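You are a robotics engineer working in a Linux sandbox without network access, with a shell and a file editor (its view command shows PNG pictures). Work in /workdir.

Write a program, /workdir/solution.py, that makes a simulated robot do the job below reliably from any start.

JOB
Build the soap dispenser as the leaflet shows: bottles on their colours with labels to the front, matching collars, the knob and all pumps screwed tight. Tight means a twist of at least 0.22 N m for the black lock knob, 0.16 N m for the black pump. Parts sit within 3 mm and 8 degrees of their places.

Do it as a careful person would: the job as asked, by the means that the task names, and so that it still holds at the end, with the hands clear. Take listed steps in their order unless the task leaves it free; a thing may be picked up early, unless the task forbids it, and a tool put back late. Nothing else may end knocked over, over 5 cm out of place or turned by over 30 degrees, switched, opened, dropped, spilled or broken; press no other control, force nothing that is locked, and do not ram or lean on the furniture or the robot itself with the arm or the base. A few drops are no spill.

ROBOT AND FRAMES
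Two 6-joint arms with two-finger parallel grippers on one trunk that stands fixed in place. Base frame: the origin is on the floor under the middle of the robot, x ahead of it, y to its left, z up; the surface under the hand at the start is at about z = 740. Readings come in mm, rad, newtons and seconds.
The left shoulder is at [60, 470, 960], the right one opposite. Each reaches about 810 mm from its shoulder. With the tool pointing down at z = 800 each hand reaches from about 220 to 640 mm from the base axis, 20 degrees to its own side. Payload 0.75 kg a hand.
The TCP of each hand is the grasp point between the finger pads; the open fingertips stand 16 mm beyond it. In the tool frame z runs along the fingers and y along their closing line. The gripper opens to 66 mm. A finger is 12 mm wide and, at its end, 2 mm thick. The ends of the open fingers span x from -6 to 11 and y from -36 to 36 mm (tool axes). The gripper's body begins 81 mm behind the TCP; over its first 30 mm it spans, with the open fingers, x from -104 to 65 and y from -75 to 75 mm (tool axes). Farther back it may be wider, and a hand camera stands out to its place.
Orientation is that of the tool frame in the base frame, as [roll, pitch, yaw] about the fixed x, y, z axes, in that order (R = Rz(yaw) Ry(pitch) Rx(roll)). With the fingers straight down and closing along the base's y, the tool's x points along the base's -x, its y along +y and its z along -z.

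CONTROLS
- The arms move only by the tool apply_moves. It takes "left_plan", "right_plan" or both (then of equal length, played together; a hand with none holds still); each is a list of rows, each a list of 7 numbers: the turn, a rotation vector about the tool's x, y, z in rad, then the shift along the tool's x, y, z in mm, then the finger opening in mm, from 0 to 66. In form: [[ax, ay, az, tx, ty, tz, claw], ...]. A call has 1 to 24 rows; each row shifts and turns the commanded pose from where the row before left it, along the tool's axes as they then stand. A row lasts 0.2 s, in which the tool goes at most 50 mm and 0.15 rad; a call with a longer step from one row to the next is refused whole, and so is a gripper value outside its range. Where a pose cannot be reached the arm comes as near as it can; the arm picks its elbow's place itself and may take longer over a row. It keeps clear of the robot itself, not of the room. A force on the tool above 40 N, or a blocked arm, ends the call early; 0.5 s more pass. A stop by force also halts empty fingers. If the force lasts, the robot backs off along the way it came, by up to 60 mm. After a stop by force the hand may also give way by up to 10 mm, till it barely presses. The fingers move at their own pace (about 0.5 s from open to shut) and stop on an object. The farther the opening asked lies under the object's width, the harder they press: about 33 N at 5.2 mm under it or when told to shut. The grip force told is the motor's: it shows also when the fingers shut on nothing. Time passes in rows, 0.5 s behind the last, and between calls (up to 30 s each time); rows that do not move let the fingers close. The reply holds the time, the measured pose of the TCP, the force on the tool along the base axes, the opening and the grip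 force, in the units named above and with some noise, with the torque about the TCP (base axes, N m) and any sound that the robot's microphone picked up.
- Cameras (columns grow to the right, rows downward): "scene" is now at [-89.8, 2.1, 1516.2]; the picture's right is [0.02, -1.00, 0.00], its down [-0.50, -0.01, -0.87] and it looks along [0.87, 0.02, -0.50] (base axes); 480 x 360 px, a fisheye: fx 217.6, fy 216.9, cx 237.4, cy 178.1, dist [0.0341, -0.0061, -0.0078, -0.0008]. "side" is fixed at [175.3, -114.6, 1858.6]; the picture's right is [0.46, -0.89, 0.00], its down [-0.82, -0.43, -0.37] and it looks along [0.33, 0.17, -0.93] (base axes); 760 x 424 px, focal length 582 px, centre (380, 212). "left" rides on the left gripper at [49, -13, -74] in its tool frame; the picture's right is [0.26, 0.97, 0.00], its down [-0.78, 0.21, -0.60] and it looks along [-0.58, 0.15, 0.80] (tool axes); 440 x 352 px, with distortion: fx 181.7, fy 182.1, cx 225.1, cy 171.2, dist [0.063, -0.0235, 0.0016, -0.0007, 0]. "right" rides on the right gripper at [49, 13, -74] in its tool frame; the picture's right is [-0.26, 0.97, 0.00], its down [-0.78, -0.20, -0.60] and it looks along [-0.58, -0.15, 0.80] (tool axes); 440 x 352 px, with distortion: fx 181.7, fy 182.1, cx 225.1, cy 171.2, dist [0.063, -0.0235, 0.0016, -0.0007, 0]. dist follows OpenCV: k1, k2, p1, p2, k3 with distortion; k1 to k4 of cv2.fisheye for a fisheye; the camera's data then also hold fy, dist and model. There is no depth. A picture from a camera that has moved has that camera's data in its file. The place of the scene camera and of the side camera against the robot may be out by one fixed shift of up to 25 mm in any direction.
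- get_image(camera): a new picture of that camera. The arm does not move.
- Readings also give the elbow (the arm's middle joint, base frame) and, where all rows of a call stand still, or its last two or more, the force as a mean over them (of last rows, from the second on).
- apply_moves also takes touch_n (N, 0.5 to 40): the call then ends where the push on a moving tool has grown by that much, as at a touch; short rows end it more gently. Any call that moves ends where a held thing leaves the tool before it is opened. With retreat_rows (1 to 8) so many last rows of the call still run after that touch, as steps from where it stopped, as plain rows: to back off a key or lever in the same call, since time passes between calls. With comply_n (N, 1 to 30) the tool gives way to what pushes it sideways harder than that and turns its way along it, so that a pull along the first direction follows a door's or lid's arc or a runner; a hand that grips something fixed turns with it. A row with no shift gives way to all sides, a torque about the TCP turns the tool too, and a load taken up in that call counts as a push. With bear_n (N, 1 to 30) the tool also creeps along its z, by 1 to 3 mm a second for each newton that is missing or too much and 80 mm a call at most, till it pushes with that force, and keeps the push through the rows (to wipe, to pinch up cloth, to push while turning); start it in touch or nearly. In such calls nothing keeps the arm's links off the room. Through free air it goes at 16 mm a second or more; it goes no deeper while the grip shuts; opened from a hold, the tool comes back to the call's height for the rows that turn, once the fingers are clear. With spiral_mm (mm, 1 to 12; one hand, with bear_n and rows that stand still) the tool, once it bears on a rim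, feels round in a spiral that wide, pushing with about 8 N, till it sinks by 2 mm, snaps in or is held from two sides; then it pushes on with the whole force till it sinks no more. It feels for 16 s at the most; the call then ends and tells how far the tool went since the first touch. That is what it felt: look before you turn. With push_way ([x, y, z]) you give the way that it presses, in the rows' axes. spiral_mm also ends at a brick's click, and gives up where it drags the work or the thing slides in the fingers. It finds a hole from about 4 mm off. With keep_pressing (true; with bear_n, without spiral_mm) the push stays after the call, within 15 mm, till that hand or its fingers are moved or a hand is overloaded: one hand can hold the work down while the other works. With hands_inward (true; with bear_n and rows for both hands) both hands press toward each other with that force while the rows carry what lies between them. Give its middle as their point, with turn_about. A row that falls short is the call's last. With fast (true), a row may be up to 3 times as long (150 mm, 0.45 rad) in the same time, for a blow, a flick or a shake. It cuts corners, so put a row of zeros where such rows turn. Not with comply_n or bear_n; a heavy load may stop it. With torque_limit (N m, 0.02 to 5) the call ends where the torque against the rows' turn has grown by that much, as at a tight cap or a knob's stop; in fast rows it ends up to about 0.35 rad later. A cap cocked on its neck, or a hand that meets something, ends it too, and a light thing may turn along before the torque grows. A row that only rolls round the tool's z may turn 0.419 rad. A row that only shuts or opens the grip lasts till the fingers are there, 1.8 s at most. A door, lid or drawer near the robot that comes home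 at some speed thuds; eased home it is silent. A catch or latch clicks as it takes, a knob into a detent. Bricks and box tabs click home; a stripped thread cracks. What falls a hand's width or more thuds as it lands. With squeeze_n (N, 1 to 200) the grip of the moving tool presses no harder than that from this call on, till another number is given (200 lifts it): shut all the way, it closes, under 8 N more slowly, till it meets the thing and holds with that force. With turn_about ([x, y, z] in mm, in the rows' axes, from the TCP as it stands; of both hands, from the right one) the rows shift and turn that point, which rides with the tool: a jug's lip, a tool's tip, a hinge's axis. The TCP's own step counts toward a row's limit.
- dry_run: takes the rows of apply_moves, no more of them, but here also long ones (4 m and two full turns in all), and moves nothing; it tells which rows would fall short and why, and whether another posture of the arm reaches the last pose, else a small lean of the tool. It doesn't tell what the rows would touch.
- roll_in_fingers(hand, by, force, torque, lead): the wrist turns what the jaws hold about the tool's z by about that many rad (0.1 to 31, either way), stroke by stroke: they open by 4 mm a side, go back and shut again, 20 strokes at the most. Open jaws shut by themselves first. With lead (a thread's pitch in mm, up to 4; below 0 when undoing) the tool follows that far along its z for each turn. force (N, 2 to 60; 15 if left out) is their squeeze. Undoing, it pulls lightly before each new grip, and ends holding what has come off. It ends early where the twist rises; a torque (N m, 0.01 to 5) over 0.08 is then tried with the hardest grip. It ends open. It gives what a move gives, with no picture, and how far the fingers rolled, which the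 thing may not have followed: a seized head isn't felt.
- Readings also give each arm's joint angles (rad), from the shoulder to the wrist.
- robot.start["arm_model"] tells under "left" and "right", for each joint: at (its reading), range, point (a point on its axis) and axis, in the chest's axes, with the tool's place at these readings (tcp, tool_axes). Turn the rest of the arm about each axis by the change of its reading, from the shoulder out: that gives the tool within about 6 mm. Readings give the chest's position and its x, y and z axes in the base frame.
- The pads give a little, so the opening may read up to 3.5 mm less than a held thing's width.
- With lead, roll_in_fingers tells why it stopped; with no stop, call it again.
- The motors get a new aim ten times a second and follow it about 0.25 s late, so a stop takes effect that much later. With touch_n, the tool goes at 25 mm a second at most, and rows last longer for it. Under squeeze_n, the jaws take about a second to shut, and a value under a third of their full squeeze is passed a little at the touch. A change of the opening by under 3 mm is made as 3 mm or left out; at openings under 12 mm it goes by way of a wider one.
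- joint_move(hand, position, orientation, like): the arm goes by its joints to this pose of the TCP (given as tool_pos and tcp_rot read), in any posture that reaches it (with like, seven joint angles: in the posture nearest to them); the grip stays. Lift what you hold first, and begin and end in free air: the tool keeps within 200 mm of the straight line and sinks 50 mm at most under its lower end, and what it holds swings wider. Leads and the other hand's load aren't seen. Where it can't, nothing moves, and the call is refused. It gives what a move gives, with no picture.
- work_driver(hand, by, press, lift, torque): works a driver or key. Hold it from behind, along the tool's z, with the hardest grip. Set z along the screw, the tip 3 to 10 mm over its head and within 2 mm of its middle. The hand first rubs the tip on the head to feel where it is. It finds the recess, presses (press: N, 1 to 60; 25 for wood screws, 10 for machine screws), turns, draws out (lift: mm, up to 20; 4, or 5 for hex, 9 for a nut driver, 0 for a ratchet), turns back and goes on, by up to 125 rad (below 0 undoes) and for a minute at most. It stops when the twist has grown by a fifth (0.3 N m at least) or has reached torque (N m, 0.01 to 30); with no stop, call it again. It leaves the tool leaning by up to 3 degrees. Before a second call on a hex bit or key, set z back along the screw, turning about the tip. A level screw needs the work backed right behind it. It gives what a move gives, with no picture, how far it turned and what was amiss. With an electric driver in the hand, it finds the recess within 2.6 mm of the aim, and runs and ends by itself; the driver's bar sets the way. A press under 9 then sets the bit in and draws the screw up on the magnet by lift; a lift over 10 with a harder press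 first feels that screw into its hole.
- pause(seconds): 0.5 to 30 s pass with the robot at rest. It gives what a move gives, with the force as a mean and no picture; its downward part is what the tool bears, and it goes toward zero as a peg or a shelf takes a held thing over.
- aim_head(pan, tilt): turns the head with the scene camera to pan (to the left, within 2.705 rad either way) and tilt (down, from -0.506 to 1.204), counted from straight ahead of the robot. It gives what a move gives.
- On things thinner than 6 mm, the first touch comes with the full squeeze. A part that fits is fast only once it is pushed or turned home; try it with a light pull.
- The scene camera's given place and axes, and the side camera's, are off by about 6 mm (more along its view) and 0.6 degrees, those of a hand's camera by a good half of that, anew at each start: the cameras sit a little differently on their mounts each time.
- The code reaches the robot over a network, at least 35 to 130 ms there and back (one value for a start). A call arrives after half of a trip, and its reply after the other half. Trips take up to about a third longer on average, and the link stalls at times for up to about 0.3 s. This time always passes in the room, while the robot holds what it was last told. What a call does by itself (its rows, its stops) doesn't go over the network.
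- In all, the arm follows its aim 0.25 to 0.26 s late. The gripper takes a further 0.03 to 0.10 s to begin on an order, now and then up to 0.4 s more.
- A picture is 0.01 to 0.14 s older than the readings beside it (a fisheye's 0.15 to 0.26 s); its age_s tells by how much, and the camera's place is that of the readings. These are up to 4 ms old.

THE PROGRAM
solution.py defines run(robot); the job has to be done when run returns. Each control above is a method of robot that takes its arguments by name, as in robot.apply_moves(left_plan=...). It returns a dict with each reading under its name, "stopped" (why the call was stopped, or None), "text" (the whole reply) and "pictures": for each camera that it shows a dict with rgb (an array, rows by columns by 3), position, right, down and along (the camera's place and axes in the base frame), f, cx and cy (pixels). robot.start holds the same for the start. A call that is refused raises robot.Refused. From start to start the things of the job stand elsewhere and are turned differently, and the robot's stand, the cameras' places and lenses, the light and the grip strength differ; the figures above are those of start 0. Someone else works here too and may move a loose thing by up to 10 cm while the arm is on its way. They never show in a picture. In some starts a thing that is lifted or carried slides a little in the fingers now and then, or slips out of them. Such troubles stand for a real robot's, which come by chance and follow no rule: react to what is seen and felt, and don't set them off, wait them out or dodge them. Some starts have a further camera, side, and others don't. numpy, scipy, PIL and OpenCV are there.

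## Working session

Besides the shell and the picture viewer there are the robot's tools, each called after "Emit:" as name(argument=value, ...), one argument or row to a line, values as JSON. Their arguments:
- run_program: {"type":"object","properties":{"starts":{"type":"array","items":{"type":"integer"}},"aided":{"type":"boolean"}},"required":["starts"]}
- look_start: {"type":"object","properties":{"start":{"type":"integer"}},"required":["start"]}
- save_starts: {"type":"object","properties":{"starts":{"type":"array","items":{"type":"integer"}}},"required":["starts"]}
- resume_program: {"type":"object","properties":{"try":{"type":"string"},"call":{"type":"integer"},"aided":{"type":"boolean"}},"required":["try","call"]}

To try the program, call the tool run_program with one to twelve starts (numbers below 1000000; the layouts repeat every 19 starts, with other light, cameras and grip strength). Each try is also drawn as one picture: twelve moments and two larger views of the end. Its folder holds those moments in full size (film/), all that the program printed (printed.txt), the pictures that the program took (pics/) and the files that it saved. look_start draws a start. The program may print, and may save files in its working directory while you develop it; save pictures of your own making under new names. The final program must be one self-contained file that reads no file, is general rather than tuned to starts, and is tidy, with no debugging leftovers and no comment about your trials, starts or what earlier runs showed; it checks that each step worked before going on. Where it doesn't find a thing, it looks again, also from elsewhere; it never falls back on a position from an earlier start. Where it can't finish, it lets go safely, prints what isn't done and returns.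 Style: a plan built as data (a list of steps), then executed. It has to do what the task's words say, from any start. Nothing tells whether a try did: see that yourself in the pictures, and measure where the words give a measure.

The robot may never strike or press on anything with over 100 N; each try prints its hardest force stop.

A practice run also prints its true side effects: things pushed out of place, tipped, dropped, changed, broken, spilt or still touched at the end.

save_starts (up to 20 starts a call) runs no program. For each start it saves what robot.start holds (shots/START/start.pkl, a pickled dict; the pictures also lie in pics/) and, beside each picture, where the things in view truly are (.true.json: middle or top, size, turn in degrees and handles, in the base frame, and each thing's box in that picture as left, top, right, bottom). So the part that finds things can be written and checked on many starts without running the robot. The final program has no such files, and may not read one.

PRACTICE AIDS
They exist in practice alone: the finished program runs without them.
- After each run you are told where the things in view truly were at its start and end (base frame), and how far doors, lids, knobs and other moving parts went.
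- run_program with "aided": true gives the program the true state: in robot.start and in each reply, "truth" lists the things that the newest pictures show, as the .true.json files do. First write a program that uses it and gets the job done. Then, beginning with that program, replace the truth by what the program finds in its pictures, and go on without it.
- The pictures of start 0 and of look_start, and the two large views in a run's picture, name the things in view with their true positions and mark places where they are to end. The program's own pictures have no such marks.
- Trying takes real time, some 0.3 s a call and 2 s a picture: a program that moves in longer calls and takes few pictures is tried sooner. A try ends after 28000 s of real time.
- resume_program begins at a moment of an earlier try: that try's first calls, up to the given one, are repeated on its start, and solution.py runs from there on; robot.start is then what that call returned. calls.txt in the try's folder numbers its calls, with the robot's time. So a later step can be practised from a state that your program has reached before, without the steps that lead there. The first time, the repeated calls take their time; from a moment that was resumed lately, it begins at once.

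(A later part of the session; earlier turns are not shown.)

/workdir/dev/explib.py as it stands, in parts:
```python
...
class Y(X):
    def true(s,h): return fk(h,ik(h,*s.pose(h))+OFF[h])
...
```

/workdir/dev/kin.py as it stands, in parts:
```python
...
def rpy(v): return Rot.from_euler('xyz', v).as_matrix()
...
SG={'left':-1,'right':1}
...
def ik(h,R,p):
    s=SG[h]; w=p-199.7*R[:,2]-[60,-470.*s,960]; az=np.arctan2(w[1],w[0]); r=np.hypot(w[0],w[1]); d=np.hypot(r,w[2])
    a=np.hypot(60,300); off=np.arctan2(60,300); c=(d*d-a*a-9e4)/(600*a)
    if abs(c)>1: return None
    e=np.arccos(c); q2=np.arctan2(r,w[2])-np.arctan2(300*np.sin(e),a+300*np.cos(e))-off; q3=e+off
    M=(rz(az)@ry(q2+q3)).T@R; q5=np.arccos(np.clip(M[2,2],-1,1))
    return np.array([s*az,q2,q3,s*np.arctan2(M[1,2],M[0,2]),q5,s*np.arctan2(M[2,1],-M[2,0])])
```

Emit:
run_program(
  starts=[4],
  aided=true,
)

```text
start 4: the program ran to its end; ended at 24 s after 23 calls; force stops 0; side effects: none; picture: runs/007_start4/film.png
truly, at the start (base frame, mm): dispenser stand middle [407.0, -18.0, 804.0], turned -85.0 degrees; orange shampoo bottle middle [326.0, 457.0, 803.0], turned -117.0 degrees; green conditioner bottle middle [448.0, 218.0, 803.0], turned -73.0 degrees; blue shower gel bottle middle [528.0, 333.0, 803.0], turned 129.0 degrees; lock plate middle [212.0, -8.0, 756.0], turned -87.0 degrees; orange collar middle [233.0, 296.0, 744.0], turned -79.0 degrees; green collar middle [377.0, 307.0, 744.0], turned -64.0 degrees; blue collar middle [274.0, 221.0, 744.0], turned -116.0 degrees; black lock knob middle [300.0, -201.0, 749.0], turned -97.0 degrees; black pump middle [411.0, -274.0, 823.0], turned -100.0 degrees; black pump middle [411.0, -348.0, 823.0],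 turned -84.0 degrees; black pump middle [411.0, -421.0, 823.0], turned -76.0 degrees; oak plate rest middle [190.0, -9.0, 747.0], turned -87.0 degrees; leaflet middle [619.0, -77.0, 873.0], turned -87.0 degrees; oak pump rack middle [420.0, -347.0, 794.0], turned -90.0 degrees
truly, at the end (base frame, mm): dispenser stand middle [342.0, -88.0, 804.0], turned -102.0 degrees; orange shampoo bottle middle [326.0, 457.0, 803.0], turned -117.0 degrees; green conditioner bottle middle [448.0, 218.0, 803.0], turned -73.0 degrees; blue shower gel bottle middle [528.0, 333.0, 803.0], turned 129.0 degrees; lock plate middle [212.0, -8.0, 756.0], turned -87.0 degrees; orange collar middle [233.0, 296.0, 744.0], turned -79.0 degrees; green collar middle [377.0, 307.0, 744.0], turned -64.0 degrees; blue collar middle [274.0, 221.0, 744.0], turned -116.0 degrees; black lock knob middle [290.0, -224.0, 749.0], turned -79.0 degrees; black pump middle [411.0, -274.0, 823.0], turned -100.0 degrees; black pump middle [411.0, -348.0, 823.0], turned -84.0 degrees; black pump middle [411.0, -421.0, 823.0], turned -76.0 degrees; oak plate rest middle [190.0, -9.0, 747.0], turned -87.0 degrees; leaflet middle [619.0, -77.0, 873.0], turned -87.0 degrees; oak pump rack middle [420.0, -347.0, 794.0], turned -90.0 degrees
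shut [446.85 -15.23 809.6 ] F [1.8, 1.6, 0.5] M [-0.84, 0.71, -0.06] w 15.2 23.9
  TRUTH dispenser stand [407.0, -18.0, 804.0] -85.0 0 [740.0, 868.0] 
drag [433.41 -32.18 812.64] F [17.0, 18.5, 1.3] M [-0.9, 0.61, -0.07] w 15.2 24.3
  TRUTH dispenser stand [394.0, -32.0, 806.0] -88.0 2 [740.0, 873.0] 
drag [415.95 -54.72 813.37] F [17.3, 17.0, 0.8] M [-0.89, 0.72, -0.13] w 15.2 24.1
  TRUTH dispenser stand [377.0, -51.0, 807.0] -93.0 3 [740.0, 873.0] 
drag [396.51 -76.38 814.27] F [16.7, 16.4, 1.2] M [-0.93, 0.86, -0.11] w 15.2 24.4
  TRUTH dispenser stand [357.0, -69.0, 807.0] -98.0 4 [740.0, 875.0] 
drag [377.47 -98.52 814.2 ] F [15.5, 14.6, 1.6] M [-1.04, 0.94, -0.18] w 15.2 24.2
  TRUTH dispenser stand [337.0, -87.0, 807.0] -102.0 4 [740.0, 875.0] 
relax [383.05 -99.92 809.42] F [0.6, -7.4, 0.8] M [-0.63, 0.83, -0.19] w 14.4 23.8
  TRUTH dispenser stand [342.0, -88.0, 804.0] -102.0 0 [740.0, 868.0]
```

Emit:
save_starts(
  starts=[19,20,21,22,23,24,25,26,27,28,29,30,31,32,33,34,35,36,37,55],
)

```text
shots/19: start.pkl, pics/000_scene.true.json, pics/000_right.true.json, pics/000_left.true.json, pics/000_side.true.json
shots/20: start.pkl, pics/000_scene.true.json, pics/000_right.true.json, pics/000_left.true.json, pics/000_side.true.json
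shots/21: start.pkl, pics/000_scene.true.json, pics/000_right.true.json, pics/000_left.true.json, pics/000_side.true.json
shots/22: start.pkl, pics/000_scene.true.json, pics/000_right.true.json, pics/000_left.true.json, pics/000_side.true.json
shots/23: start.pkl, pics/000_scene.true.json, pics/000_right.true.json, pics/000_left.true.json, pics/000_side.true.json
shots/24: start.pkl, pics/000_scene.true.json, pics/000_right.true.json, pics/000_left.true.json, pics/000_side.true.json
shots/25: start.pkl, pics/000_scene.true.json, pics/000_right.true.json, pics/000_left.true.json, pics/000_side.true.json
shots/26: start.pkl, pics/000_scene.true.json, pics/000_right.true.json, pics/000_left.true.json, pics/000_side.true.json
shots/27: start.pkl, pics/000_scene.true.json, pics/000_right.true.json, pics/000_left.true.json, pics/000_side.true.json
shots/28: start.pkl, pics/000_scene.true.json, pics/000_right.true.json, pics/000_left.true.json, pics/000_side.true.json
shots/29: start.pkl, pics/000_scene.true.json, pics/000_right.true.json, pics/000_left.true.json, pics/000_side.true.json
shots/30: start.pkl, pics/000_scene.true.json, pics/000_right.true.json, pics/000_left.true.json, pics/000_side.true.json
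shots/31: start.pkl, pics/000_scene.true.json, pics/000_right.true.json, pics/000_left.true.json, pics/000_side.true.json
shots/32: start.pkl, pics/000_scene.true.json, pics/000_right.true.json, pics/000_left.true.json, pics/000_side.true.json
shots/33: start.pkl, pics/000_scene.true.json, pics/000_right.true.json, pics/000_left.true.json, pics/000_side.true.json
shots/34: start.pkl, pics/000_scene.true.json, pics/000_right.true.json, pics/000_left.true.json, pics/000_side.true.json
shots/35: start.pkl, pics/000_scene.true.json, pics/000_right.true.json, pics/000_left.true.json, pics/000_side.true.json
shots/36: start.pkl, pics/000_scene.true.json, pics/000_right.true.json, pics/000_left.true.json, pics/000_side.true.json
shots/37: start.pkl, pics/000_scene.true.json, pics/000_right.true.json, pics/000_left.true.json, pics/000_side.true.json
shots/55: start.pkl, pics/000_scene.true.json, pics/000_right.true.json, pics/000_left.true.json, pics/000_side.true.json
```

```bash
cd /workdir; cat > dev/layouts.py <<'E'
import json,glob,numpy as np
def layout(s):
    th={}
    for f in sorted(glob.glob(f'/workdir/shots/{s}/pics/*.true.json')):
        for t in json.load(open(f))['things']: th[(t['name'],tuple(t['centre']))]=t
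    o={}
    for (n,c),t in th.items(): o.setdefault(n,[]).append(t)
    return o
E
python3 - <<'E'
import sys; sys.path.insert(0,'/workdir/dev')
from layouts import *; import os
for s in list(range(19,38))+[55]:
    a,b=layout(s),layout(s%19); d=[np.abs(np.array(sorted(t['centre'] for t in a[n]))-sorted(t['centre'] for t in b[n])).max() for n in a if n in b and len(a[n])==len(b[n])]
    print(s,max(d),os.path.exists(f'/workdir/shots/{s}/pics/000_side.png'),end=' | ')
print()
def rect(t,size=None,off=(0,0)):
    a=np.radians(t['yaw']); R=np.array([[np.cos(a),-np.sin(a)],[np.sin(a),np.cos(a)]]); w,h=np.array(size or t['size'][:2])/2
    return np.array(t['centre'][:2])+(np.array([[-w,-h],[w,-h],[w,h],[-w,h]])+off)@R.T
def gap(A,B):
    g=-1e9
    for P in(A,B):
        for i in range(2):
            n=P[i+1]-P[i]; n=n/np.linalg.norm(n); a,b=A@n,B@n; g=max(g,a.min()-b.max(),b.min()-a.max())
    return g
for s in range(19):
    L={**layout(s),**layout(s+19)}; S=L['dispenser stand'][0]; a=np.radians(S['yaw']); R=np.array([[np.cos(a),-np.sin(a)],[np.sin(a),np.cos(a)]])
    pts=np.array(S['centre'][:2])+np.array([[0,40],[-85,-15],[0,-15],[85,-15]])@R.T
    obs=[rect(t) for n in L if 'bottle' in n or 'rack' in n for t in L[n]]+[rect(t,(50,138)) for t in L['black pump'] if t['tilt']]
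    pl=L['lock plate'][0]; rest=L['oak plate rest'][0]
    cases={'plate':[rect(pl,(240,54),(0,-21.5)),rect(pl,(32,97))],'rest':[rect(rest)],'rest-40':[rect(rest)+[-40,0]]}
    def cost(d):
        r=np.linalg.norm(pts+d-[60,-470],axis=1); l=np.linalg.norm(pts+d-[60,470],axis=1); return max(r[0],np.minimum(r,l).max())
    out=[]
    for c,o in cases.items():
        best=(cost(np.zeros(2)),0,0)
        for ang in np.radians(np.arange(120,300,5)):
            for k in range(5,200,5):
                d=k*np.array([np.cos(ang),np.sin(ang)])
                if min(gap(rect(S)+d,B) for B in obs+o)<5: break
                if max(cost(d),575)+k*.01<max(best[0],575)+np.hypot(*best[1:])*.01: best=(cost(d),*d)
        out.append('%s %d (%d,%d)'%(c,*best))
    print(s,'rev' if S['yaw']>0 else '   ','now %d'%cost(np.zeros(2)),out, 'leaflet' in L and L['leaflet'][0]['centre'][0]-S['centre'][0], 'oak pump rack' in L)
E
```

```text
19 1.0 True | 20 1.0 True | 21 0.0 True | 22 1.0 True | 23 0.0 True | 24 0.0 True | 25 0.0 True | 26 1.0 True | 27 0.0 True | 28 0.0 True | 29 0.0 True | 30 0.0 True | 31 0.0 True | 32 0.0 True | 33 0.0 True | 34 0.0 True | 35 0.0 True | 36 0.0 True | 37 0.0 True | 55 0.0 True | 
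0 rev now 649 ['plate 603 (-48,-57)', 'rest 582 (-77,-54)', 'rest-40 574 (-99,-46)'] 207.0 True
1 rev now 586 ['plate 574 (-14,-1)', 'rest 574 (-14,-1)', 'rest-40 574 (-14,-1)'] False False
2     now 518 ['plate 518 (0,0)', 'rest 518 (0,0)', 'rest-40 518 (0,0)'] 247.0 True
3     now 621 ['plate 574 (-43,-25)', 'rest 574 (-43,-25)', 'rest-40 574 (-43,-25)'] 238.0 True
4     now 597 ['plate 574 (-22,-10)', 'rest 574 (-22,-10)', 'rest-40 574 (-22,-10)'] 212.0 True
5     now 598 ['plate 574 (-22,-10)', 'rest 574 (-22,-10)', 'rest-40 574 (-22,-10)'] 249.0 True
6     now 625 ['plate 573 (-57,-15)', 'rest 573 (-57,-15)', 'rest-40 573 (-57,-15)'] 234.0 True
7     now 617 ['plate 574 (-53,-53)', 'rest 574 (-54,-4)', 'rest-40 574 (-54,-4)'] False True
8     now 550 ['plate 550 (0,0)', 'rest 550 (0,0)', 'rest-40 550 (0,0)'] 295.0 True
9 rev now 564 ['plate 564 (0,0)', 'rest 564 (0,0)', 'rest-40 564 (0,0)'] 278.0 True
10     now 609 ['plate 574 (-26,-22)', 'rest 574 (-26,-22)', 'rest-40 574 (-26,-22)'] 218.0 True
11     now 577 ['plate 574 (-4,0)', 'rest 574 (-4,0)', 'rest-40 574 (-4,0)'] 251.0 True
12     now 645 ['plate 572 (-64,-76)', 'rest 574 (-67,-31)', 'rest-40 574 (-67,-31)'] 280.0 True
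13     now 639 ['plate 572 (-78,-13)', 'rest 572 (-78,-13)', 'rest-40 572 (-78,-13)'] 210.0 True
14     now 655 ['plate 573 (-84,-30)', 'rest 573 (-84,-30)', 'rest-40 573 (-84,-30)'] False True
15 rev now 635 ['plate 570 (-63,29)', 'rest 570 (-63,29)', 'rest-40 570 (-63,29)'] 218.0 True
16     now 623 ['plate 574 (-38,-32)', 'rest 574 (-38,-32)', 'rest-40 574 (-38,-32)'] 225.0 True
17     now 693 ['plate 619 (-64,-37)', 'rest 598 (-90,-42)', 'rest-40 574 (-122,-44)'] False True
18 rev now 651 ['plate 571 (-109,-109)', 'rest 572 (-118,-99)', 'rest-40 574 (-110,0)'] False True
```

```bash
cd /workdir; cat > /tmp/fr.py <<'E'
import sys; sys.path.insert(0,'/workdir/dev')
from kin import *; import pickle
np.set_printoptions(precision=1,suppress=True,linewidth=200)
for run in sys.argv[1:]:
  log=pickle.load(open(f'/workdir/runs/{run}/log.pkl','rb'))
  for h in SG:
    prev=None; D=[]
    for t,r in log:
        if t=='move' and r['_cmd'][0]==h and not r['stopped']:
            q=ik(h,rpy(r[h+'_tcp_rot']),np.array(r[h+'_tool_pos'])); c=ik(h,*r['_cmd'][1:])
            if prev is not None: D.append((q-prev,c-q,q))
            prev=q
    D=np.array(D)*1000; print(run,h,len(D))
    for j in range(6):
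        o=[]
        for lo,hi in((-9999,-100),(-100,-20),(-20,-2),(2,20),(20,100),(100,9999)):
            m=(D[:,0,j]>lo)&(D[:,0,j]<=hi); o.append('%5.1f±%3.1f(%2d)'%(D[m,1,j].mean(),D[m,1,j].std(),m.sum()) if m.sum() else '      -      ')
        print('  j',j,*o)
E
python3 /tmp/fr.py 003_start4 004_start4; cd runs; for r in 003_start4 004_start4 005_start4 007_start4; do stat -c '%y %n' $r/solution.py $r/printed.txt $r/film.png | cut -c12-19,36-; done
```

```text
003_start4 left 28
  j 0  -2.5±2.6(10)  -0.5±1.7( 4)       -         3.0±0.0( 1)   1.4±1.3( 6)   0.1±2.7( 7)
  j 1 -18.6±9.3(13) -22.7±5.7( 3) -11.8±0.0( 1)       -             -        -0.3±5.7(10)
  j 2   0.0±10.7(11)       -             -             -             -         7.7±5.8(17)
  j 3   4.4±3.4( 7)   5.1±2.9( 7)       -        -1.3±0.0( 1)  10.9±1.6( 5)   8.8±2.5( 8)
  j 4  -2.6±3.4(12)  -1.3±0.0( 1)  -4.2±0.0( 1)       -         4.7±0.1( 2)  -2.1±7.0(12)
  j 5  -7.1±2.9(14)   0.9±0.0( 1)       -         2.6±0.0( 1)       -         0.7±3.9(12)
003_start4 right 101
  j 0   4.5±8.8(11)  -3.3±0.8( 2)   2.1±3.0(15)   7.1±2.5(18)   7.4±0.0( 1)   4.7±3.0(11)
  j 1  -9.4±7.6(10) -13.2±2.4( 3) -14.9±1.3(12)  11.5±1.8(17)  11.2±2.0( 5)  10.4±5.4( 9)
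  j 2 -12.5±9.2(11) -11.1±2.1( 4) -12.9±3.2(24)   4.4±2.7(25)   3.1±0.0( 1)   2.0±7.2(13)
  j 3  -7.3±3.6(10) -17.3±0.0( 1)  -9.6±1.0( 2) -13.6±0.0( 1)  -6.7±3.7( 7)  -3.9±4.8( 9)
  j 4  -2.9±4.3(11)  -4.8±1.7( 2)  -2.9±2.1(22)   2.4±1.9(23)   2.6±0.9( 3)   4.0±5.4(12)
  j 5   2.2±6.1(13)       -         5.1±2.4(13)   9.0±1.5(17)  11.5±12.8( 3)   6.4±4.9(13)
004_start4 left 12
  j 0   0.6±0.8( 2)       -        -3.5±0.0( 1)   2.1±3.9( 5)   3.0±1.2( 2)   4.2±3.2( 2)
  j 1  -7.9±2.6( 4)       -         1.9±7.3( 2)       -        17.1±2.1( 2)  10.8±8.6( 4)
  j 2  -7.0±2.6( 3) -12.7±0.0( 1)       -         1.5±3.8( 3)  -2.7±0.0( 1)   2.7±2.6( 4)
  j 3       -             -         0.8±3.0( 2)  -4.5±0.0( 1)   8.0±0.0( 1)       -      
  j 4  -5.4±1.6( 5)  -6.4±4.6( 4)  -1.8±0.0( 1)       -             -         0.3±0.9( 2)
  j 5   0.0±0.0( 1)  -3.6±0.0( 1)  -7.2±0.0( 1)  -5.1±7.2( 3)   2.7±0.6( 2)   6.6±2.2( 2)
004_start4 right 38
  j 0  12.4±8.5( 4)   8.6±12.0( 5)   5.0±2.4( 2)   4.5±5.2( 6)   5.7±2.5( 5)   4.4±3.7( 6)
  j 1 -15.2±6.1( 8) -20.5±8.9( 9) -19.1±0.0( 1)   6.4±0.0( 1)   8.8±4.6( 8)   3.5±6.2( 9)
  j 2  -7.6±12.4(14)  -8.8±0.0( 1)  13.0±0.0( 1)   7.9±2.8( 2)   2.7±7.0(10)  11.6±11.8(10)
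  j 3 -28.8±0.0( 1)  -2.8±25.4( 2)  -7.8±6.9(10) -10.7±8.5( 6) -15.9±0.0( 1) -15.8±5.6( 2)
  j 4  -2.0±5.9(12)  -6.6±10.8(10)  -6.8±5.1( 2)       -        -5.5±7.2( 3)  -1.8±22.1(11)
  j 5  -0.4±9.4(11)   6.0±6.9( 2)   6.9±9.5( 7)   5.1±5.8( 6)  16.6±3.7( 5)   6.5±6.7( 7)
06:50:39 003_start4/solution.py
06:55:35 003_start4/printed.txt
00:00:00 003_start4/film.png
06:59:02 004_start4/solution.py
07:00:15 004_start4/printed.txt
00:00:00 004_start4/film.png
07:04:25 005_start4/solution.py
07:05:44 005_start4/printed.txt
00:00:00 005_start4/film.png
07:07:55 007_start4/solution.py
07:08:45 007_start4/printed.txt
00:00:00 007_start4/film.png
```

```bash
mkdir -p /workdir/src && cd /workdir && cat > src/10_math.py <<'E'
import re

import cv2
import numpy as np
from scipy.spatial.transform import Rotation

# ---------------------------------------------------------------- geometry

UP = np.array([0.0, 0.0, 1.0])
SIDE = {"left": -1, "right": 1}
UPPER_ARM, FOREARM, HAND = np.array([60.0, 0.0, 300.0]), 300.0, 199.7
JOINT_LOW = np.array([-2.9, -1.7, 0.40, -2.3, 0.22, -2.92])
JOINT_HIGH = np.array([2.9, 1.16, 2.90, 2.3, 2.10, 2.92])


class Trouble(Exception):
    """A step did not come off as planned."""


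def rx(a):
    c, s = np.cos(a), np.sin(a)
    return np.array([[1.0, 0, 0], [0, c, -s], [0, s, c]])


def ry(a):
    c, s = np.cos(a), np.sin(a)
    return np.array([[c, 0, s], [0, 1.0, 0], [-s, 0, c]])


def rz(a):
    c, s = np.cos(a), np.sin(a)
    return np.array([[c, -s, 0], [s, c, 0], [0, 0, 1.0]])


def turned(vector):
    return cv2.Rodrigues(np.asarray(vector, float))[0]


def turn_of(R):
    return Rotation.from_matrix(R).as_rotvec()


def wrap(a):
    return (a + np.pi) % (2 * np.pi) - np.pi


def norm(v):
    return np.linalg.norm(v, axis=-1)


def unit(v):
    v = np.asarray(v, float)
    return v / (norm(v)[..., None] + 1e-12)


def frame(R=None, p=(0, 0, 0)):
    T = np.eye(4)
    if R is not None:
        T[:3, :3] = R
    T[:3, 3] = p
    return T


def inverse(T):
    return frame(T[:3, :3].T, -T[:3, :3].T @ T[:3, 3])


def apply(T, points):
    return np.asarray(points, float) @ T[:3, :3].T + T[:3, 3]


def shifted(T, by):
    return frame(T[:3, :3], T[:3, 3] + by)


def lifted(T, by):
    return shifted(T, UP * by)


def nudge(v):
    """The frame of a small turn v[:3] and shift v[3:]."""
    return frame(turned(v[:3]), v[3:])


def between(A, B, share):
    R = A[:3, :3] @ turned(share * turn_of(A[:3, :3].T @ B[:3, :3]))
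    return frame(R, A[:3, 3] + share * (B[:3, 3] - A[:3, 3]))


def heading(T):
    return np.arctan2(T[1, 0], T[0, 0])


def pointing(yaw, lean=0.0):
    """Tool axes: the fingers point down, leaning toward the direction yaw, where the camera looks."""
    return rz(yaw) @ ry(np.pi - lean)


def shoulder(side):
    return np.array([60.0, -470.0 * SIDE[side], 960.0])


def arm_frames(side, q):
    """The elbow, the tool's frame, and the axis of each joint with a point on it."""
    s, base = SIDE[side], shoulder(side)
    R1 = rz(s * q[0])
    R2 = R1 @ ry(q[1])
    elbow = base + R2 @ UPPER_ARM
    R3 = R2 @ ry(q[2])
    wrist = elbow + FOREARM * R3[:, 2]
    R4 = R3 @ rz(s * q[3])
    R6 = R4 @ ry(q[4]) @ rz(s * q[5])
    axes = np.array([s * UP, R1[:, 1], R1[:, 1], s * R3[:, 2], R4[:, 1], s * R6[:, 2]])
    return frame(R6, wrist + HAND * R6[:, 2]), axes, np.array([base, base, elbow, wrist, wrist, wrist])


def forward(side, q):
    return arm_frames(side, q)[0]


def joints_for(side, T):
    """Joint angles of a tool pose, elbow up; a pose too far off gives a straight elbow."""
    s = SIDE[side]
    w = T[:3, 3] - HAND * T[:3, 2] - shoulder(side)
    bearing, radius = np.arctan2(w[1], w[0]), np.hypot(w[0], w[1])
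    upper, crank = norm(UPPER_ARM), np.arctan2(UPPER_ARM[0], UPPER_ARM[2])
    bend = np.arccos(np.clip((w @ w - upper ** 2 - FOREARM ** 2) / (2 * upper * FOREARM), -1, 1))
    lift = np.arctan2(radius, w[2]) - np.arctan2(FOREARM * np.sin(bend), upper + FOREARM * np.cos(bend))
    M = (rz(bearing) @ ry(lift + bend)).T @ T[:3, :3]
    return np.array([s * bearing, lift - crank, bend + crank, s * np.arctan2(M[1, 2], M[0, 2]),
                     np.arccos(np.clip(M[2, 2], -1, 1)), s * np.arctan2(M[2, 1], -M[2, 0])])


def within_limits(q):
    return bool(np.all(q > JOINT_LOW) and np.all(q < JOINT_HIGH))


E
cat > src/20_motion.py <<'E'
# ---------------------------------------------------------------- motion

FRICTION = np.array([3.0, 12.0, 8.0, 3.0, 3.0, 2.5]) * 1e-3
DEAD_BAND = np.array([0.7, 0.9, 1.1, 2.0, 1.6, 2.0]) * 1e-3
OPEN = 66.0


class Link:
    """The robot's controls, keeping the newest readings."""

    def __init__(self, robot):
        self.robot, self.readings = robot, robot.start

    def call(self, control, **arguments):
        reply = getattr(self.robot, control)(**arguments)
        if "left_tool_pos" in reply:
            self.readings = reply
        return reply


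class Arm:
    """One arm. Poses are true ones: the readings, corrected by the joint offsets that the pictures give."""

    def __init__(self, link, side, offsets):
        self.link, self.side, self.offsets = link, side, offsets
        self.command = self.read_pose()
        self.slide = np.array([-FRICTION, FRICTION])
        self.claw = OPEN

    def reading(self, name):
        return self.link.readings[f"{self.side}_{name}"]

    def read_pose(self):
        return frame(Rotation.from_euler("xyz", self.reading("tcp_rot")).as_matrix(), self.reading("tool_pos"))

    def read_joints(self):
        return joints_for(self.side, self.read_pose())

    def joints(self):
        return self.read_joints() + self.offsets()

    def pose(self):
        return forward(self.side, self.joints())

    def width(self):
        return self.reading("grip_width")

    def lead(self):
        """How far the command of each joint is ahead of the joint."""
        return joints_for(self.side, self.command) - self.read_joints()

    def commands_for(self, path, pressed=False):
        """Commanded poses that take the joints along path, each led by its friction in the way it goes."""
        anchor, lead, commands = self.joints(), self.lead(), []
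        if pressed:
            lead = np.clip(lead, *self.slide)
        for q in path:
            going = np.abs(q - anchor) > DEAD_BAND
            lead = np.where(going, np.where(q > anchor, self.slide[1], self.slide[0]), lead)
            anchor = np.where(going, q, anchor)
            aim = anchor + lead - self.offsets()
            aim[2] = max(aim[2], 0.27)
            commands.append(forward(self.side, aim))
        return commands

    def rows_for(self, commands):
        rows, last = [], self.command
        for goal in commands:
            step = inverse(last) @ goal
            count = int(max(norm(step[:3, 3]) / 48, norm(turn_of(step[:3, :3])) / 0.145)) + 1
            start = last
            for k in range(count):
                pose = between(start, goal, (k + 1) / count)
                step = inverse(last) @ pose
                rows.append([*turn_of(step[:3, :3]).tolist(), *step[:3, 3].tolist(), self.claw])
                last = pose
        return rows

    def account(self, rows, reply, guided=False):
        """Keeps track of the commanded pose after a call."""
        if reply["stopped"] or guided or "out of reach" in reply["text"]:
            self.command = self.read_pose()
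            return False
        for row in rows:
            self.command = self.command @ nudge(np.array(row[:6]))
        return True

    def send(self, rows, **options):
        """Runs rows; tells whether all of them ran."""
        guided = "bear_n" in options or "comply_n" in options
        for k in range(0, len(rows), 24):
            reply = self.link.call("apply_moves", **{f"{self.side}_plan": rows[k:k + 24]}, **options)
            if not self.account(rows[k:k + 24], reply, guided):
                return False
        return True

    def learn_friction(self, before):
        """After a move in free air: notes the lead at which each joint slid, or did not yet."""
        moved, lead = self.read_joints() - before, self.lead()
        for j in range(6):
            low, high = self.slide[:, j]
            if abs(moved[j]) > 0.06:
                change = 0.6 * (lead[j] - (high if moved[j] > 0 else low))
                low, high = low + change, high + change
            elif moved[j] > 2 * DEAD_BAND[j]:
                low, high = low + 0.4 * (lead[j] - high), lead[j]
            elif moved[j] < -2 * DEAD_BAND[j]:
                low, high = lead[j], high + 0.4 * (lead[j] - low)
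            low, high = min(low, lead[j]), max(high, lead[j])
            spare = (high - low) - np.clip(high - low, 0.6 * FRICTION[j], 4 * FRICTION[j])
            if lead[j] > (low + high) / 2:
                low += spare
            else:
                high -= spare
            self.slide[:, j] = low, high

    def follow(self, path, free=True, **options):
        before = self.read_joints()
        done = self.send(self.rows_for(self.commands_for(path, pressed=not free)), **options)
        if done and free:
            self.learn_friction(before)
        return done

    def line(self, goal, speed=30.0, start=None):
        """Joint path of a straight move, eased at both ends; speed in mm a row."""
        start = self.pose() if start is None else start
        step = inverse(start) @ goal
        size = max(norm(step[:3, 3]) / speed, norm(turn_of(step[:3, :3])) / min(0.11, speed / 200))
        count = int(np.ceil(1.3 * size)) + (size > 0.25)
        shares = np.arange(1, max(count, 1) + 1) / max(count, 1)
        shares = 0.4 * shares + 0.3 * (1 - np.cos(np.pi * shares))
        return [joints_for(self.side, between(start, goal, share)) for share in shares]

    def go(self, goal, speed=30.0, free=True, **options):
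        return self.follow(self.line(goal, speed), free, **options)

    def miss(self, goal, point=(0, 0, 0)):
        """Distance of a point of the tool, and angle of the tool, from a goal."""
        pose = self.pose()
        return apply(goal, point) - apply(pose, point), norm(turn_of(pose[:3, :3].T @ goal[:3, :3]))

    def settle(self, goal, within=0.8, angle=0.008, point=(0, 0, 0), tries=8):
        """Small corrections in free air until a point of the tool is at its goal."""
        for _ in range(tries):
            off, turn = self.miss(goal, point)
            if norm(off * [1, 1, 0.5]) < within and turn < angle:
                return True
            if not self.go(goal, 12.0):
                return False
        return False

    def grip(self, opening, **options):
        self.claw = float(opening)
        self.send([[0, 0, 0, 0, 0, 0, self.claw]], **options)
        return self.width()


def move_both(arms, goals, speed):
    """Straight moves of both arms in one call."""
    starts = [arm.pose() for arm in arms]
    count = int(max(norm(goal[:3, 3] - start[:3, 3]) for start, goal in zip(starts, goals)) / speed) + 1
    plans = []
    for arm, start, goal in zip(arms, starts, goals):
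        shift = goal[:3, 3] - start[:3, 3]
        plans.append(arm.rows_for([shifted(arm.command, shift * (k + 1) / count) for k in range(count)]))
    reply = arms[0].link.call("apply_moves", **{f"{arm.side}_plan": rows for arm, rows in zip(arms, plans)})
    return all([arm.account(rows, reply) for arm, rows in zip(arms, plans)])


E
cat > dev/mech.py <<'E'
import pickle
np.set_printoptions(precision=1, suppress=True, linewidth=200)
OFF={'left':np.radians([1.89,-0.12,0.34,-3.76,-0.91,-1.99]),'right':np.radians([1.12,-0.26,0.24,-1.67,-1.12,-1.09])}
class DLink(Link):
    def __init__(s,robot):
        super().__init__(robot); s.log=[]; s.truth={}; s.tag='pic'; s.n=0; s.take(robot.start)
    def take(s,r):
        new={}
        for t in r.get('truth') or []: new.setdefault(t['name'],[]).append(t)
        s.truth.update(new)
    def call(s,c,**a):
        last=s.readings; r=super().call(c,**a); s.take(r); s.n+=1
        s.log.append((s.tag,dict(r,_args=a,_last={k:v for k,v in last.items() if k not in('pictures','text','arm_model','truth')})))
        extra=[l for l in r['text'].split('\n') if not l.startswith(('left_','right_','t:','chest','head','left joints','right joints','taken'))]
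        if extra: print('   >>',' | '.join(extra)[:420])
        return r
    def T(s,name,near=None):
        ts=[t for n in s.truth if name in n for t in s.truth[n]]
        return ts[0] if near is None else min(ts,key=lambda t:norm(np.array(t['centre'][:2])-near[:2]))
    def F(s,name,near=None):
        t=s.T(name,near); return frame(rz(np.radians(t['yaw'])),[*t['centre'][:2],t['centre'][2]-t['size'][2]/2])
    def tell(s,name,near=None):
        t=s.T(name,near); return f"{name} {t['centre']} yaw {t['yaw']} tilt {t['tilt']} z {t['foot_top_z']}"
    def pic(s,c,tag='pic'): s.tag=tag; return s.call('get_image',camera=c)
    def save(s): pickle.dump(s.log,open('log.pkl','wb'))
def st(a,tag=''): print(tag,'#%d'%a.link.n,a.pose()[:3,3],'F',a.reading('wrist_force'),'Mz',a.reading('moment')[2],'w',a.width())
def jgo(a,goal):
    q0,q1=a.joints(),joints_for(a.side,goal); assert within_limits(q1),(q1,goal)
    n=int(max(np.abs(q1-q0).max()/0.09,norm(goal[:3,3]-a.pose()[:3,3])/25))+2; s=(1-np.cos(np.pi*np.arange(1,n+1)/n))/2
    a.follow([q0+(q1-q0)*k for k in s])
def to(a,goal,**k):
    assert within_limits(joints_for(a.side,goal)),(joints_for(a.side,goal),goal)
    a.go(goal); n=a.link.n; ok=a.settle(goal,**k); return ok,a.link.n-n
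def setup(robot):
    k=DLink(robot); return k,Arm(k,'left',lambda:OFF['left']),Arm(k,'right',lambda:OFF['right'])
E
cat > dev/m1.py <<'E'
def run(robot):
    k,L,R=setup(robot)
    try:
        k.call('aim_head',pan=0,tilt=0.9)
        jgo(L,frame(pointing(0),[300,330,1030])); jgo(R,frame(pointing(0),[300,-330,1030])); k.pic('scene')
        S=k.F('stand'); yaw=heading(S)+np.pi/2
        for a,x in((R,114),(L,-114)):
            g=frame(pointing(yaw),apply(S,[x,-22,28])); a.grip(24); jgo(a,lifted(g,130)); print(to(a,lifted(g,25)),to(a,g)); k.pic(a.side,'wall'); a.grip(0); st(a,'pinch')
        goals=[shifted(a.pose(),[-30,-10,0]) for a in(L,R)]
        for i in range(3):
            move_both((L,R),goals,4); st(L); st(R); print(k.tell('stand'))
        for a in(L,R):
            a.go(a.pose(),free=False); a.grip(24); a.go(lifted(a.pose(),130))
        print(k.tell('stand'))
        jgo(R,frame(pointing(0),[300,-330,1030])); L.grip(66)
        S=k.F('stand')
        for name,x,lean in(('green cond',0,0.),('orange sham',-85,0.),('blue shower',85,0.35)):
            B=k.F(name); D=S@frame(p=[x,-15,8])
            if name[0]=='b':
                g=frame(pointing(1.2),apply(B,[0,0,123])); jgo(L,lifted(g,60)); to(L,g); L.grip(0); L.go(lifted(g,20)); g2=frame(pointing(1.2-2.5),[430,200,883]); jgo(L,g2); to(L,lifted(g2,-14)); L.go(lifted(g2,-24),free=False); L.grip(66); L.go(lifted(g2,50)); B=k.F(name); print(k.tell(name))
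            G=inverse(D)@frame(pointing(heading(D)+np.pi/2-(0.8 if lean else 0),lean),apply(D,[0,0,123]))
            g=B@G; jgo(L,lifted(g,60)); print(to(L,g)); k.pic('left','pre'); L.grip(0); L.go(lifted(g,50)); L.settle(lifted(g,50)); st(L,'lifted'); print(k.tell(name)); k.pic('left','held')
            jgo(L,lifted(D@G,45)); k.pic('left','over')
            goal=lifted(D@G,19)
            for i in range(3):
                print(to(L,goal),k.tell(name),'want',D[:3,3],np.degrees(heading(D)))
                e=D[:3,3]-k.F(name)[:3,3]; e[2]=0
                if norm(e)<1: break
                goal=shifted(L.pose(),e)
            k.pic('left','near')
            g=L.pose(); L.go(lifted(g,-24),4,free=False); st(L,'down'); print(k.tell(name))
            if k.T(name)['foot_top_z'][0]>752:
                L.send([[0,0,0,0,0,0,0]]*2,bear_n=8,spiral_mm=5); st(L,'spiral'); print(k.tell(name))
            L.go(L.pose(),free=False); L.grip(66); L.go(lifted(L.pose(),60)); print('END',k.tell(name),k.n)
        k.pic('left','done'); jgo(L,frame(pointing(0),[300,330,1030])); print('calls',k.n)
    finally: k.save()
E
cat src/10_math.py src/20_motion.py dev/mech.py dev/m1.py > solution.py
```

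```text
(no output)
```

Emit:
run_program(
  starts=[4],
  aided=true,
)

```text
start 4: the program crashed; ended at 68 s after 64 calls; force stops 0; side effects: dp conditioner is still touched; picture: runs/009_start4/film.png
truly, at the start (base frame, mm): dispenser stand middle [407.0, -18.0, 804.0], turned -85.0 degrees; orange shampoo bottle middle [326.0, 457.0, 803.0], turned -117.0 degrees; green conditioner bottle middle [448.0, 218.0, 803.0], turned -73.0 degrees; blue shower gel bottle middle [528.0, 333.0, 803.0], turned 129.0 degrees; lock plate middle [212.0, -8.0, 756.0], turned -87.0 degrees; orange collar middle [233.0, 296.0, 744.0], turned -79.0 degrees; green collar middle [377.0, 307.0, 744.0], turned -64.0 degrees; blue collar middle [274.0, 221.0, 744.0], turned -116.0 degrees; black lock knob middle [300.0, -201.0, 749.0], turned -97.0 degrees; black pump middle [411.0, -274.0, 823.0], turned -100.0 degrees; black pump middle [411.0, -348.0, 823.0], turned -84.0 degrees; black pump middle [411.0, -421.0, 823.0], turned -76.0 degrees; oak plate rest middle [190.0, -9.0, 747.0], turned -87.0 degrees; leaflet middle [619.0, -77.0, 873.0], turned -87.0 degrees; oak pump rack middle [420.0, -347.0, 794.0], turned -90.0 degrees
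truly, at the end (base frame, mm): dispenser stand middle [377.0, -28.0, 804.0], turned -85.0 degrees; orange shampoo bottle middle [326.0, 457.0, 803.0], turned -117.0 degrees; green conditioner bottle middle [445.0, 217.0, 849.0], turned -73.0 degrees; blue shower gel bottle middle [528.0, 333.0, 803.0], turned 129.0 degrees; lock plate middle [212.0, -8.0, 756.0], turned -87.0 degrees; orange collar middle [233.0, 296.0, 744.0], turned -79.0 degrees; green collar middle [377.0, 307.0, 744.0], turned -64.0 degrees; blue collar middle [274.0, 221.0, 744.0], turned -116.0 degrees; black lock knob middle [300.0, -201.0, 749.0], turned -97.0 degrees; black pump middle [411.0, -274.0, 823.0], turned -100.0 degrees; black pump middle [411.0, -348.0, 823.0], turned -84.0 degrees; black pump middle [411.0, -421.0, 823.0], turned -76.0 degrees; oak pump rack middle [420.0, -347.0, 794.0], turned -90.0 degrees; leaflet middle [619.0, -77.0, 873.0], turned -87.0 degrees; oak plate rest middle [190.0, -9.0, 747.0], turned -87.0 degrees
(True, 3) (True, 5)
pinch #18 [ 393.9 -131.6  768.2] F [4.8, 4.6, -0.5] Mz -0.02 w 2.7
(True, 6) (True, 1)
pinch #31 [375.1  93.3 767.9] F [5.7, -6.8, 0.4] Mz 0.04 w 2.7
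 #32 [352.1  85.3 768.2] F [8.0, -7.3, 0.2] Mz -0.1 w 3.1
 #32 [ 364.9 -140.8  768.4] F [9.6, 11.6, -6.0] Mz -0.29 w 3.1
stand [382.0, -27.0, 804.0] yaw -86.0 tilt 0 z [740.0, 868.0]
 #33 [347.7  84.5 768.5] F [10.2, -9.7, -0.2] Mz -0.16 w 2.7
 #33 [ 363.2 -141.7  768.6] F [8.7, 11.3, -6.3] Mz -0.21 w 2.7
stand [379.0, -28.0, 804.0] yaw -85.0 tilt 0 z [740.0, 868.0]
 #34 [347.1  84.1 768.2] F [11.0, -8.8, -0.5] Mz -0.09 w 3.1
 #34 [ 362.9 -141.8  768.6] F [8.3, 8.0, -1.8] Mz -0.18 w 2.7
stand [378.0, -28.0, 804.0] yaw -85.0 tilt 0 z [740.0, 868.0]
stand [377.0, -28.0, 804.0] yaw -85.0 tilt 0 z [740.0, 868.0]
(False, 8)
lifted #63 [446.6 218.1 910.8] F [-0.3, 0.6, -3.2] Mz 0.06 w 23.0
green cond [445.0, 217.0, 849.0] yaw -73.0 tilt 1 z [785.0, 913.0]
Traceback (most recent call last):
  File "solution.py", line 364, in run
    jgo(L,lifted(D@G,45)); k.pic('left','over')
    ~~~^^^^^^^^^^^^^^^^^^
  File "solution.py", line 334, in jgo
    q0,q1=a.joints(),joints_for(a.side,goal); assert within_limits(q1),(q1,goal)
                                                     ~~~~~~~~~~~~~^^^^
AssertionError: (array([ 1. ,  1. ,  0.4, -0. ,  1.8,  1.1]), array([[ -1. ,  -0.1,   0. , 362.1],
       [ -0.1,   1. ,   0. , -29.3],
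       [ -0. ,   0. ,  -1. , 916. ],
       [  0. ,   0. ,   0. ,   1. ]]))
```

```bash
cd /workdir; head -22 runs/008_start4/printed.txt
```

```text
head: cannot open 'runs/008_start4/printed.txt' for reading: No such file or directory
```

```bash
cd /workdir; ls; ls src dev runs; cat src/10_math.py
```

```text
dev
pics
runs
shots
solution.py
src
start0
dev:
ba.py
cam.py
e1.py
e2.py
e3.py
e4.py
e5.py
explib.py
fitkin.py
geo4.py
kin.py
layouts.py
m1.py
mech.py
view.py

runs:
002_start10
003_start4
004_start4
005_start4
006_start4
007_start4
009_start4

src:
10_math.py
20_motion.py
import re

import cv2
import numpy as np
from scipy.spatial.transform import Rotation

# ---------------------------------------------------------------- geometry

UP = np.array([0.0, 0.0, 1.0])
SIDE = {"left": -1, "right": 1}
UPPER_ARM, FOREARM, HAND = np.array([60.0, 0.0, 300.0]), 300.0, 199.7
JOINT_LOW = np.array([-2.9, -1.7, 0.40, -2.3, 0.22, -2.92])
JOINT_HIGH = np.array([2.9, 1.16, 2.90, 2.3, 2.10, 2.92])


class Trouble(Exception):
    """A step did not come off as planned."""


def rx(a):
    c, s = np.cos(a), np.sin(a)
    return np.array([[1.0, 0, 0], [0, c, -s], [0, s, c]])


def ry(a):
    c, s = np.cos(a), np.sin(a)
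    return np.array([[c, 0, s], [0, 1.0, 0], [-s, 0, c]])


def rz(a):
    c, s = np.cos(a), np.sin(a)
    return np.array([[c, -s, 0], [s, c, 0], [0, 0, 1.0]])


def turned(vector):
    return cv2.Rodrigues(np.asarray(vector, float))[0]


def turn_of(R):
    return Rotation.from_matrix(R).as_rotvec()


def wrap(a):
    return (a + np.pi) % (2 * np.pi) - np.pi


def norm(v):
    return np.linalg.norm(v, axis=-1)


def unit(v):
    v = np.asarray(v, float)
    return v / (norm(v)[..., None] + 1e-12)


def frame(R=None, p=(0, 0, 0)):
    T = np.eye(4)
    if R is not None:
        T[:3, :3] = R
    T[:3, 3] = p
    return T


def inverse(T):
    return frame(T[:3, :3].T, -T[:3, :3].T @ T[:3, 3])


def apply(T, points):
    return np.asarray(points, float) @ T[:3, :3].T + T[:3, 3]


def shifted(T, by):
    return frame(T[:3, :3], T[:3, 3] + by)


def lifted(T, by):
    return shifted(T, UP * by)


def nudge(v):
    """The frame of a small turn v[:3] and shift v[3:]."""
    return frame(turned(v[:3]), v[3:])


def between(A, B, share):
    R = A[:3, :3] @ turned(share * turn_of(A[:3, :3].T @ B[:3, :3]))
    return frame(R, A[:3, 3] + share * (B[:3, 3] - A[:3, 3]))


def heading(T):
    return np.arctan2(T[1, 0], T[0, 0])


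def pointing(yaw, lean=0.0):
    """Tool axes: the fingers point down, leaning toward the direction yaw, where the camera looks."""
    return rz(yaw) @ ry(np.pi - lean)


def shoulder(side):
    return np.array([60.0, -470.0 * SIDE[side], 960.0])


def arm_frames(side, q):
    """The elbow, the tool's frame, and the axis of each joint with a point on it."""
    s, base = SIDE[side], shoulder(side)
    R1 = rz(s * q[0])
    R2 = R1 @ ry(q[1])
    elbow = base + R2 @ UPPER_ARM
    R3 = R2 @ ry(q[2])
    wrist = elbow + FOREARM * R3[:, 2]
    R4 = R3 @ rz(s * q[3])
    R6 = R4 @ ry(q[4]) @ rz(s * q[5])
    axes = np.array([s * UP, R1[:, 1], R1[:, 1], s * R3[:, 2], R4[:, 1], s * R6[:, 2]])
    return frame(R6, wrist + HAND * R6[:, 2]), axes, np.array([base, base, elbow, wrist, wrist, wrist])


def forward(side, q):
    return arm_frames(side, q)[0]


def joints_for(side, T):
    """Joint angles of a tool pose, elbow up; a pose too far off gives a straight elbow."""
    s = SIDE[side]
    w = T[:3, 3] - HAND * T[:3, 2] - shoulder(side)
    bearing, radius = np.arctan2(w[1], w[0]), np.hypot(w[0], w[1])
    upper, crank = norm(UPPER_ARM), np.arctan2(UPPER_ARM[0], UPPER_ARM[2])
    bend = np.arccos(np.clip((w @ w - upper ** 2 - FOREARM ** 2) / (2 * upper * FOREARM), -1, 1))
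    lift = np.arctan2(radius, w[2]) - np.arctan2(FOREARM * np.sin(bend), upper + FOREARM * np.cos(bend))
    M = (rz(bearing) @ ry(lift + bend)).T @ T[:3, :3]
    return np.array([s * bearing, lift - crank, bend + crank, s * np.arctan2(M[1, 2], M[0, 2]),
                     np.arccos(np.clip(M[2, 2], -1, 1)), s * np.arctan2(M[2, 1], -M[2, 0])])


def within_limits(q):
    return bool(np.all(q > JOINT_LOW) and np.all(q < JOINT_HIGH))
```

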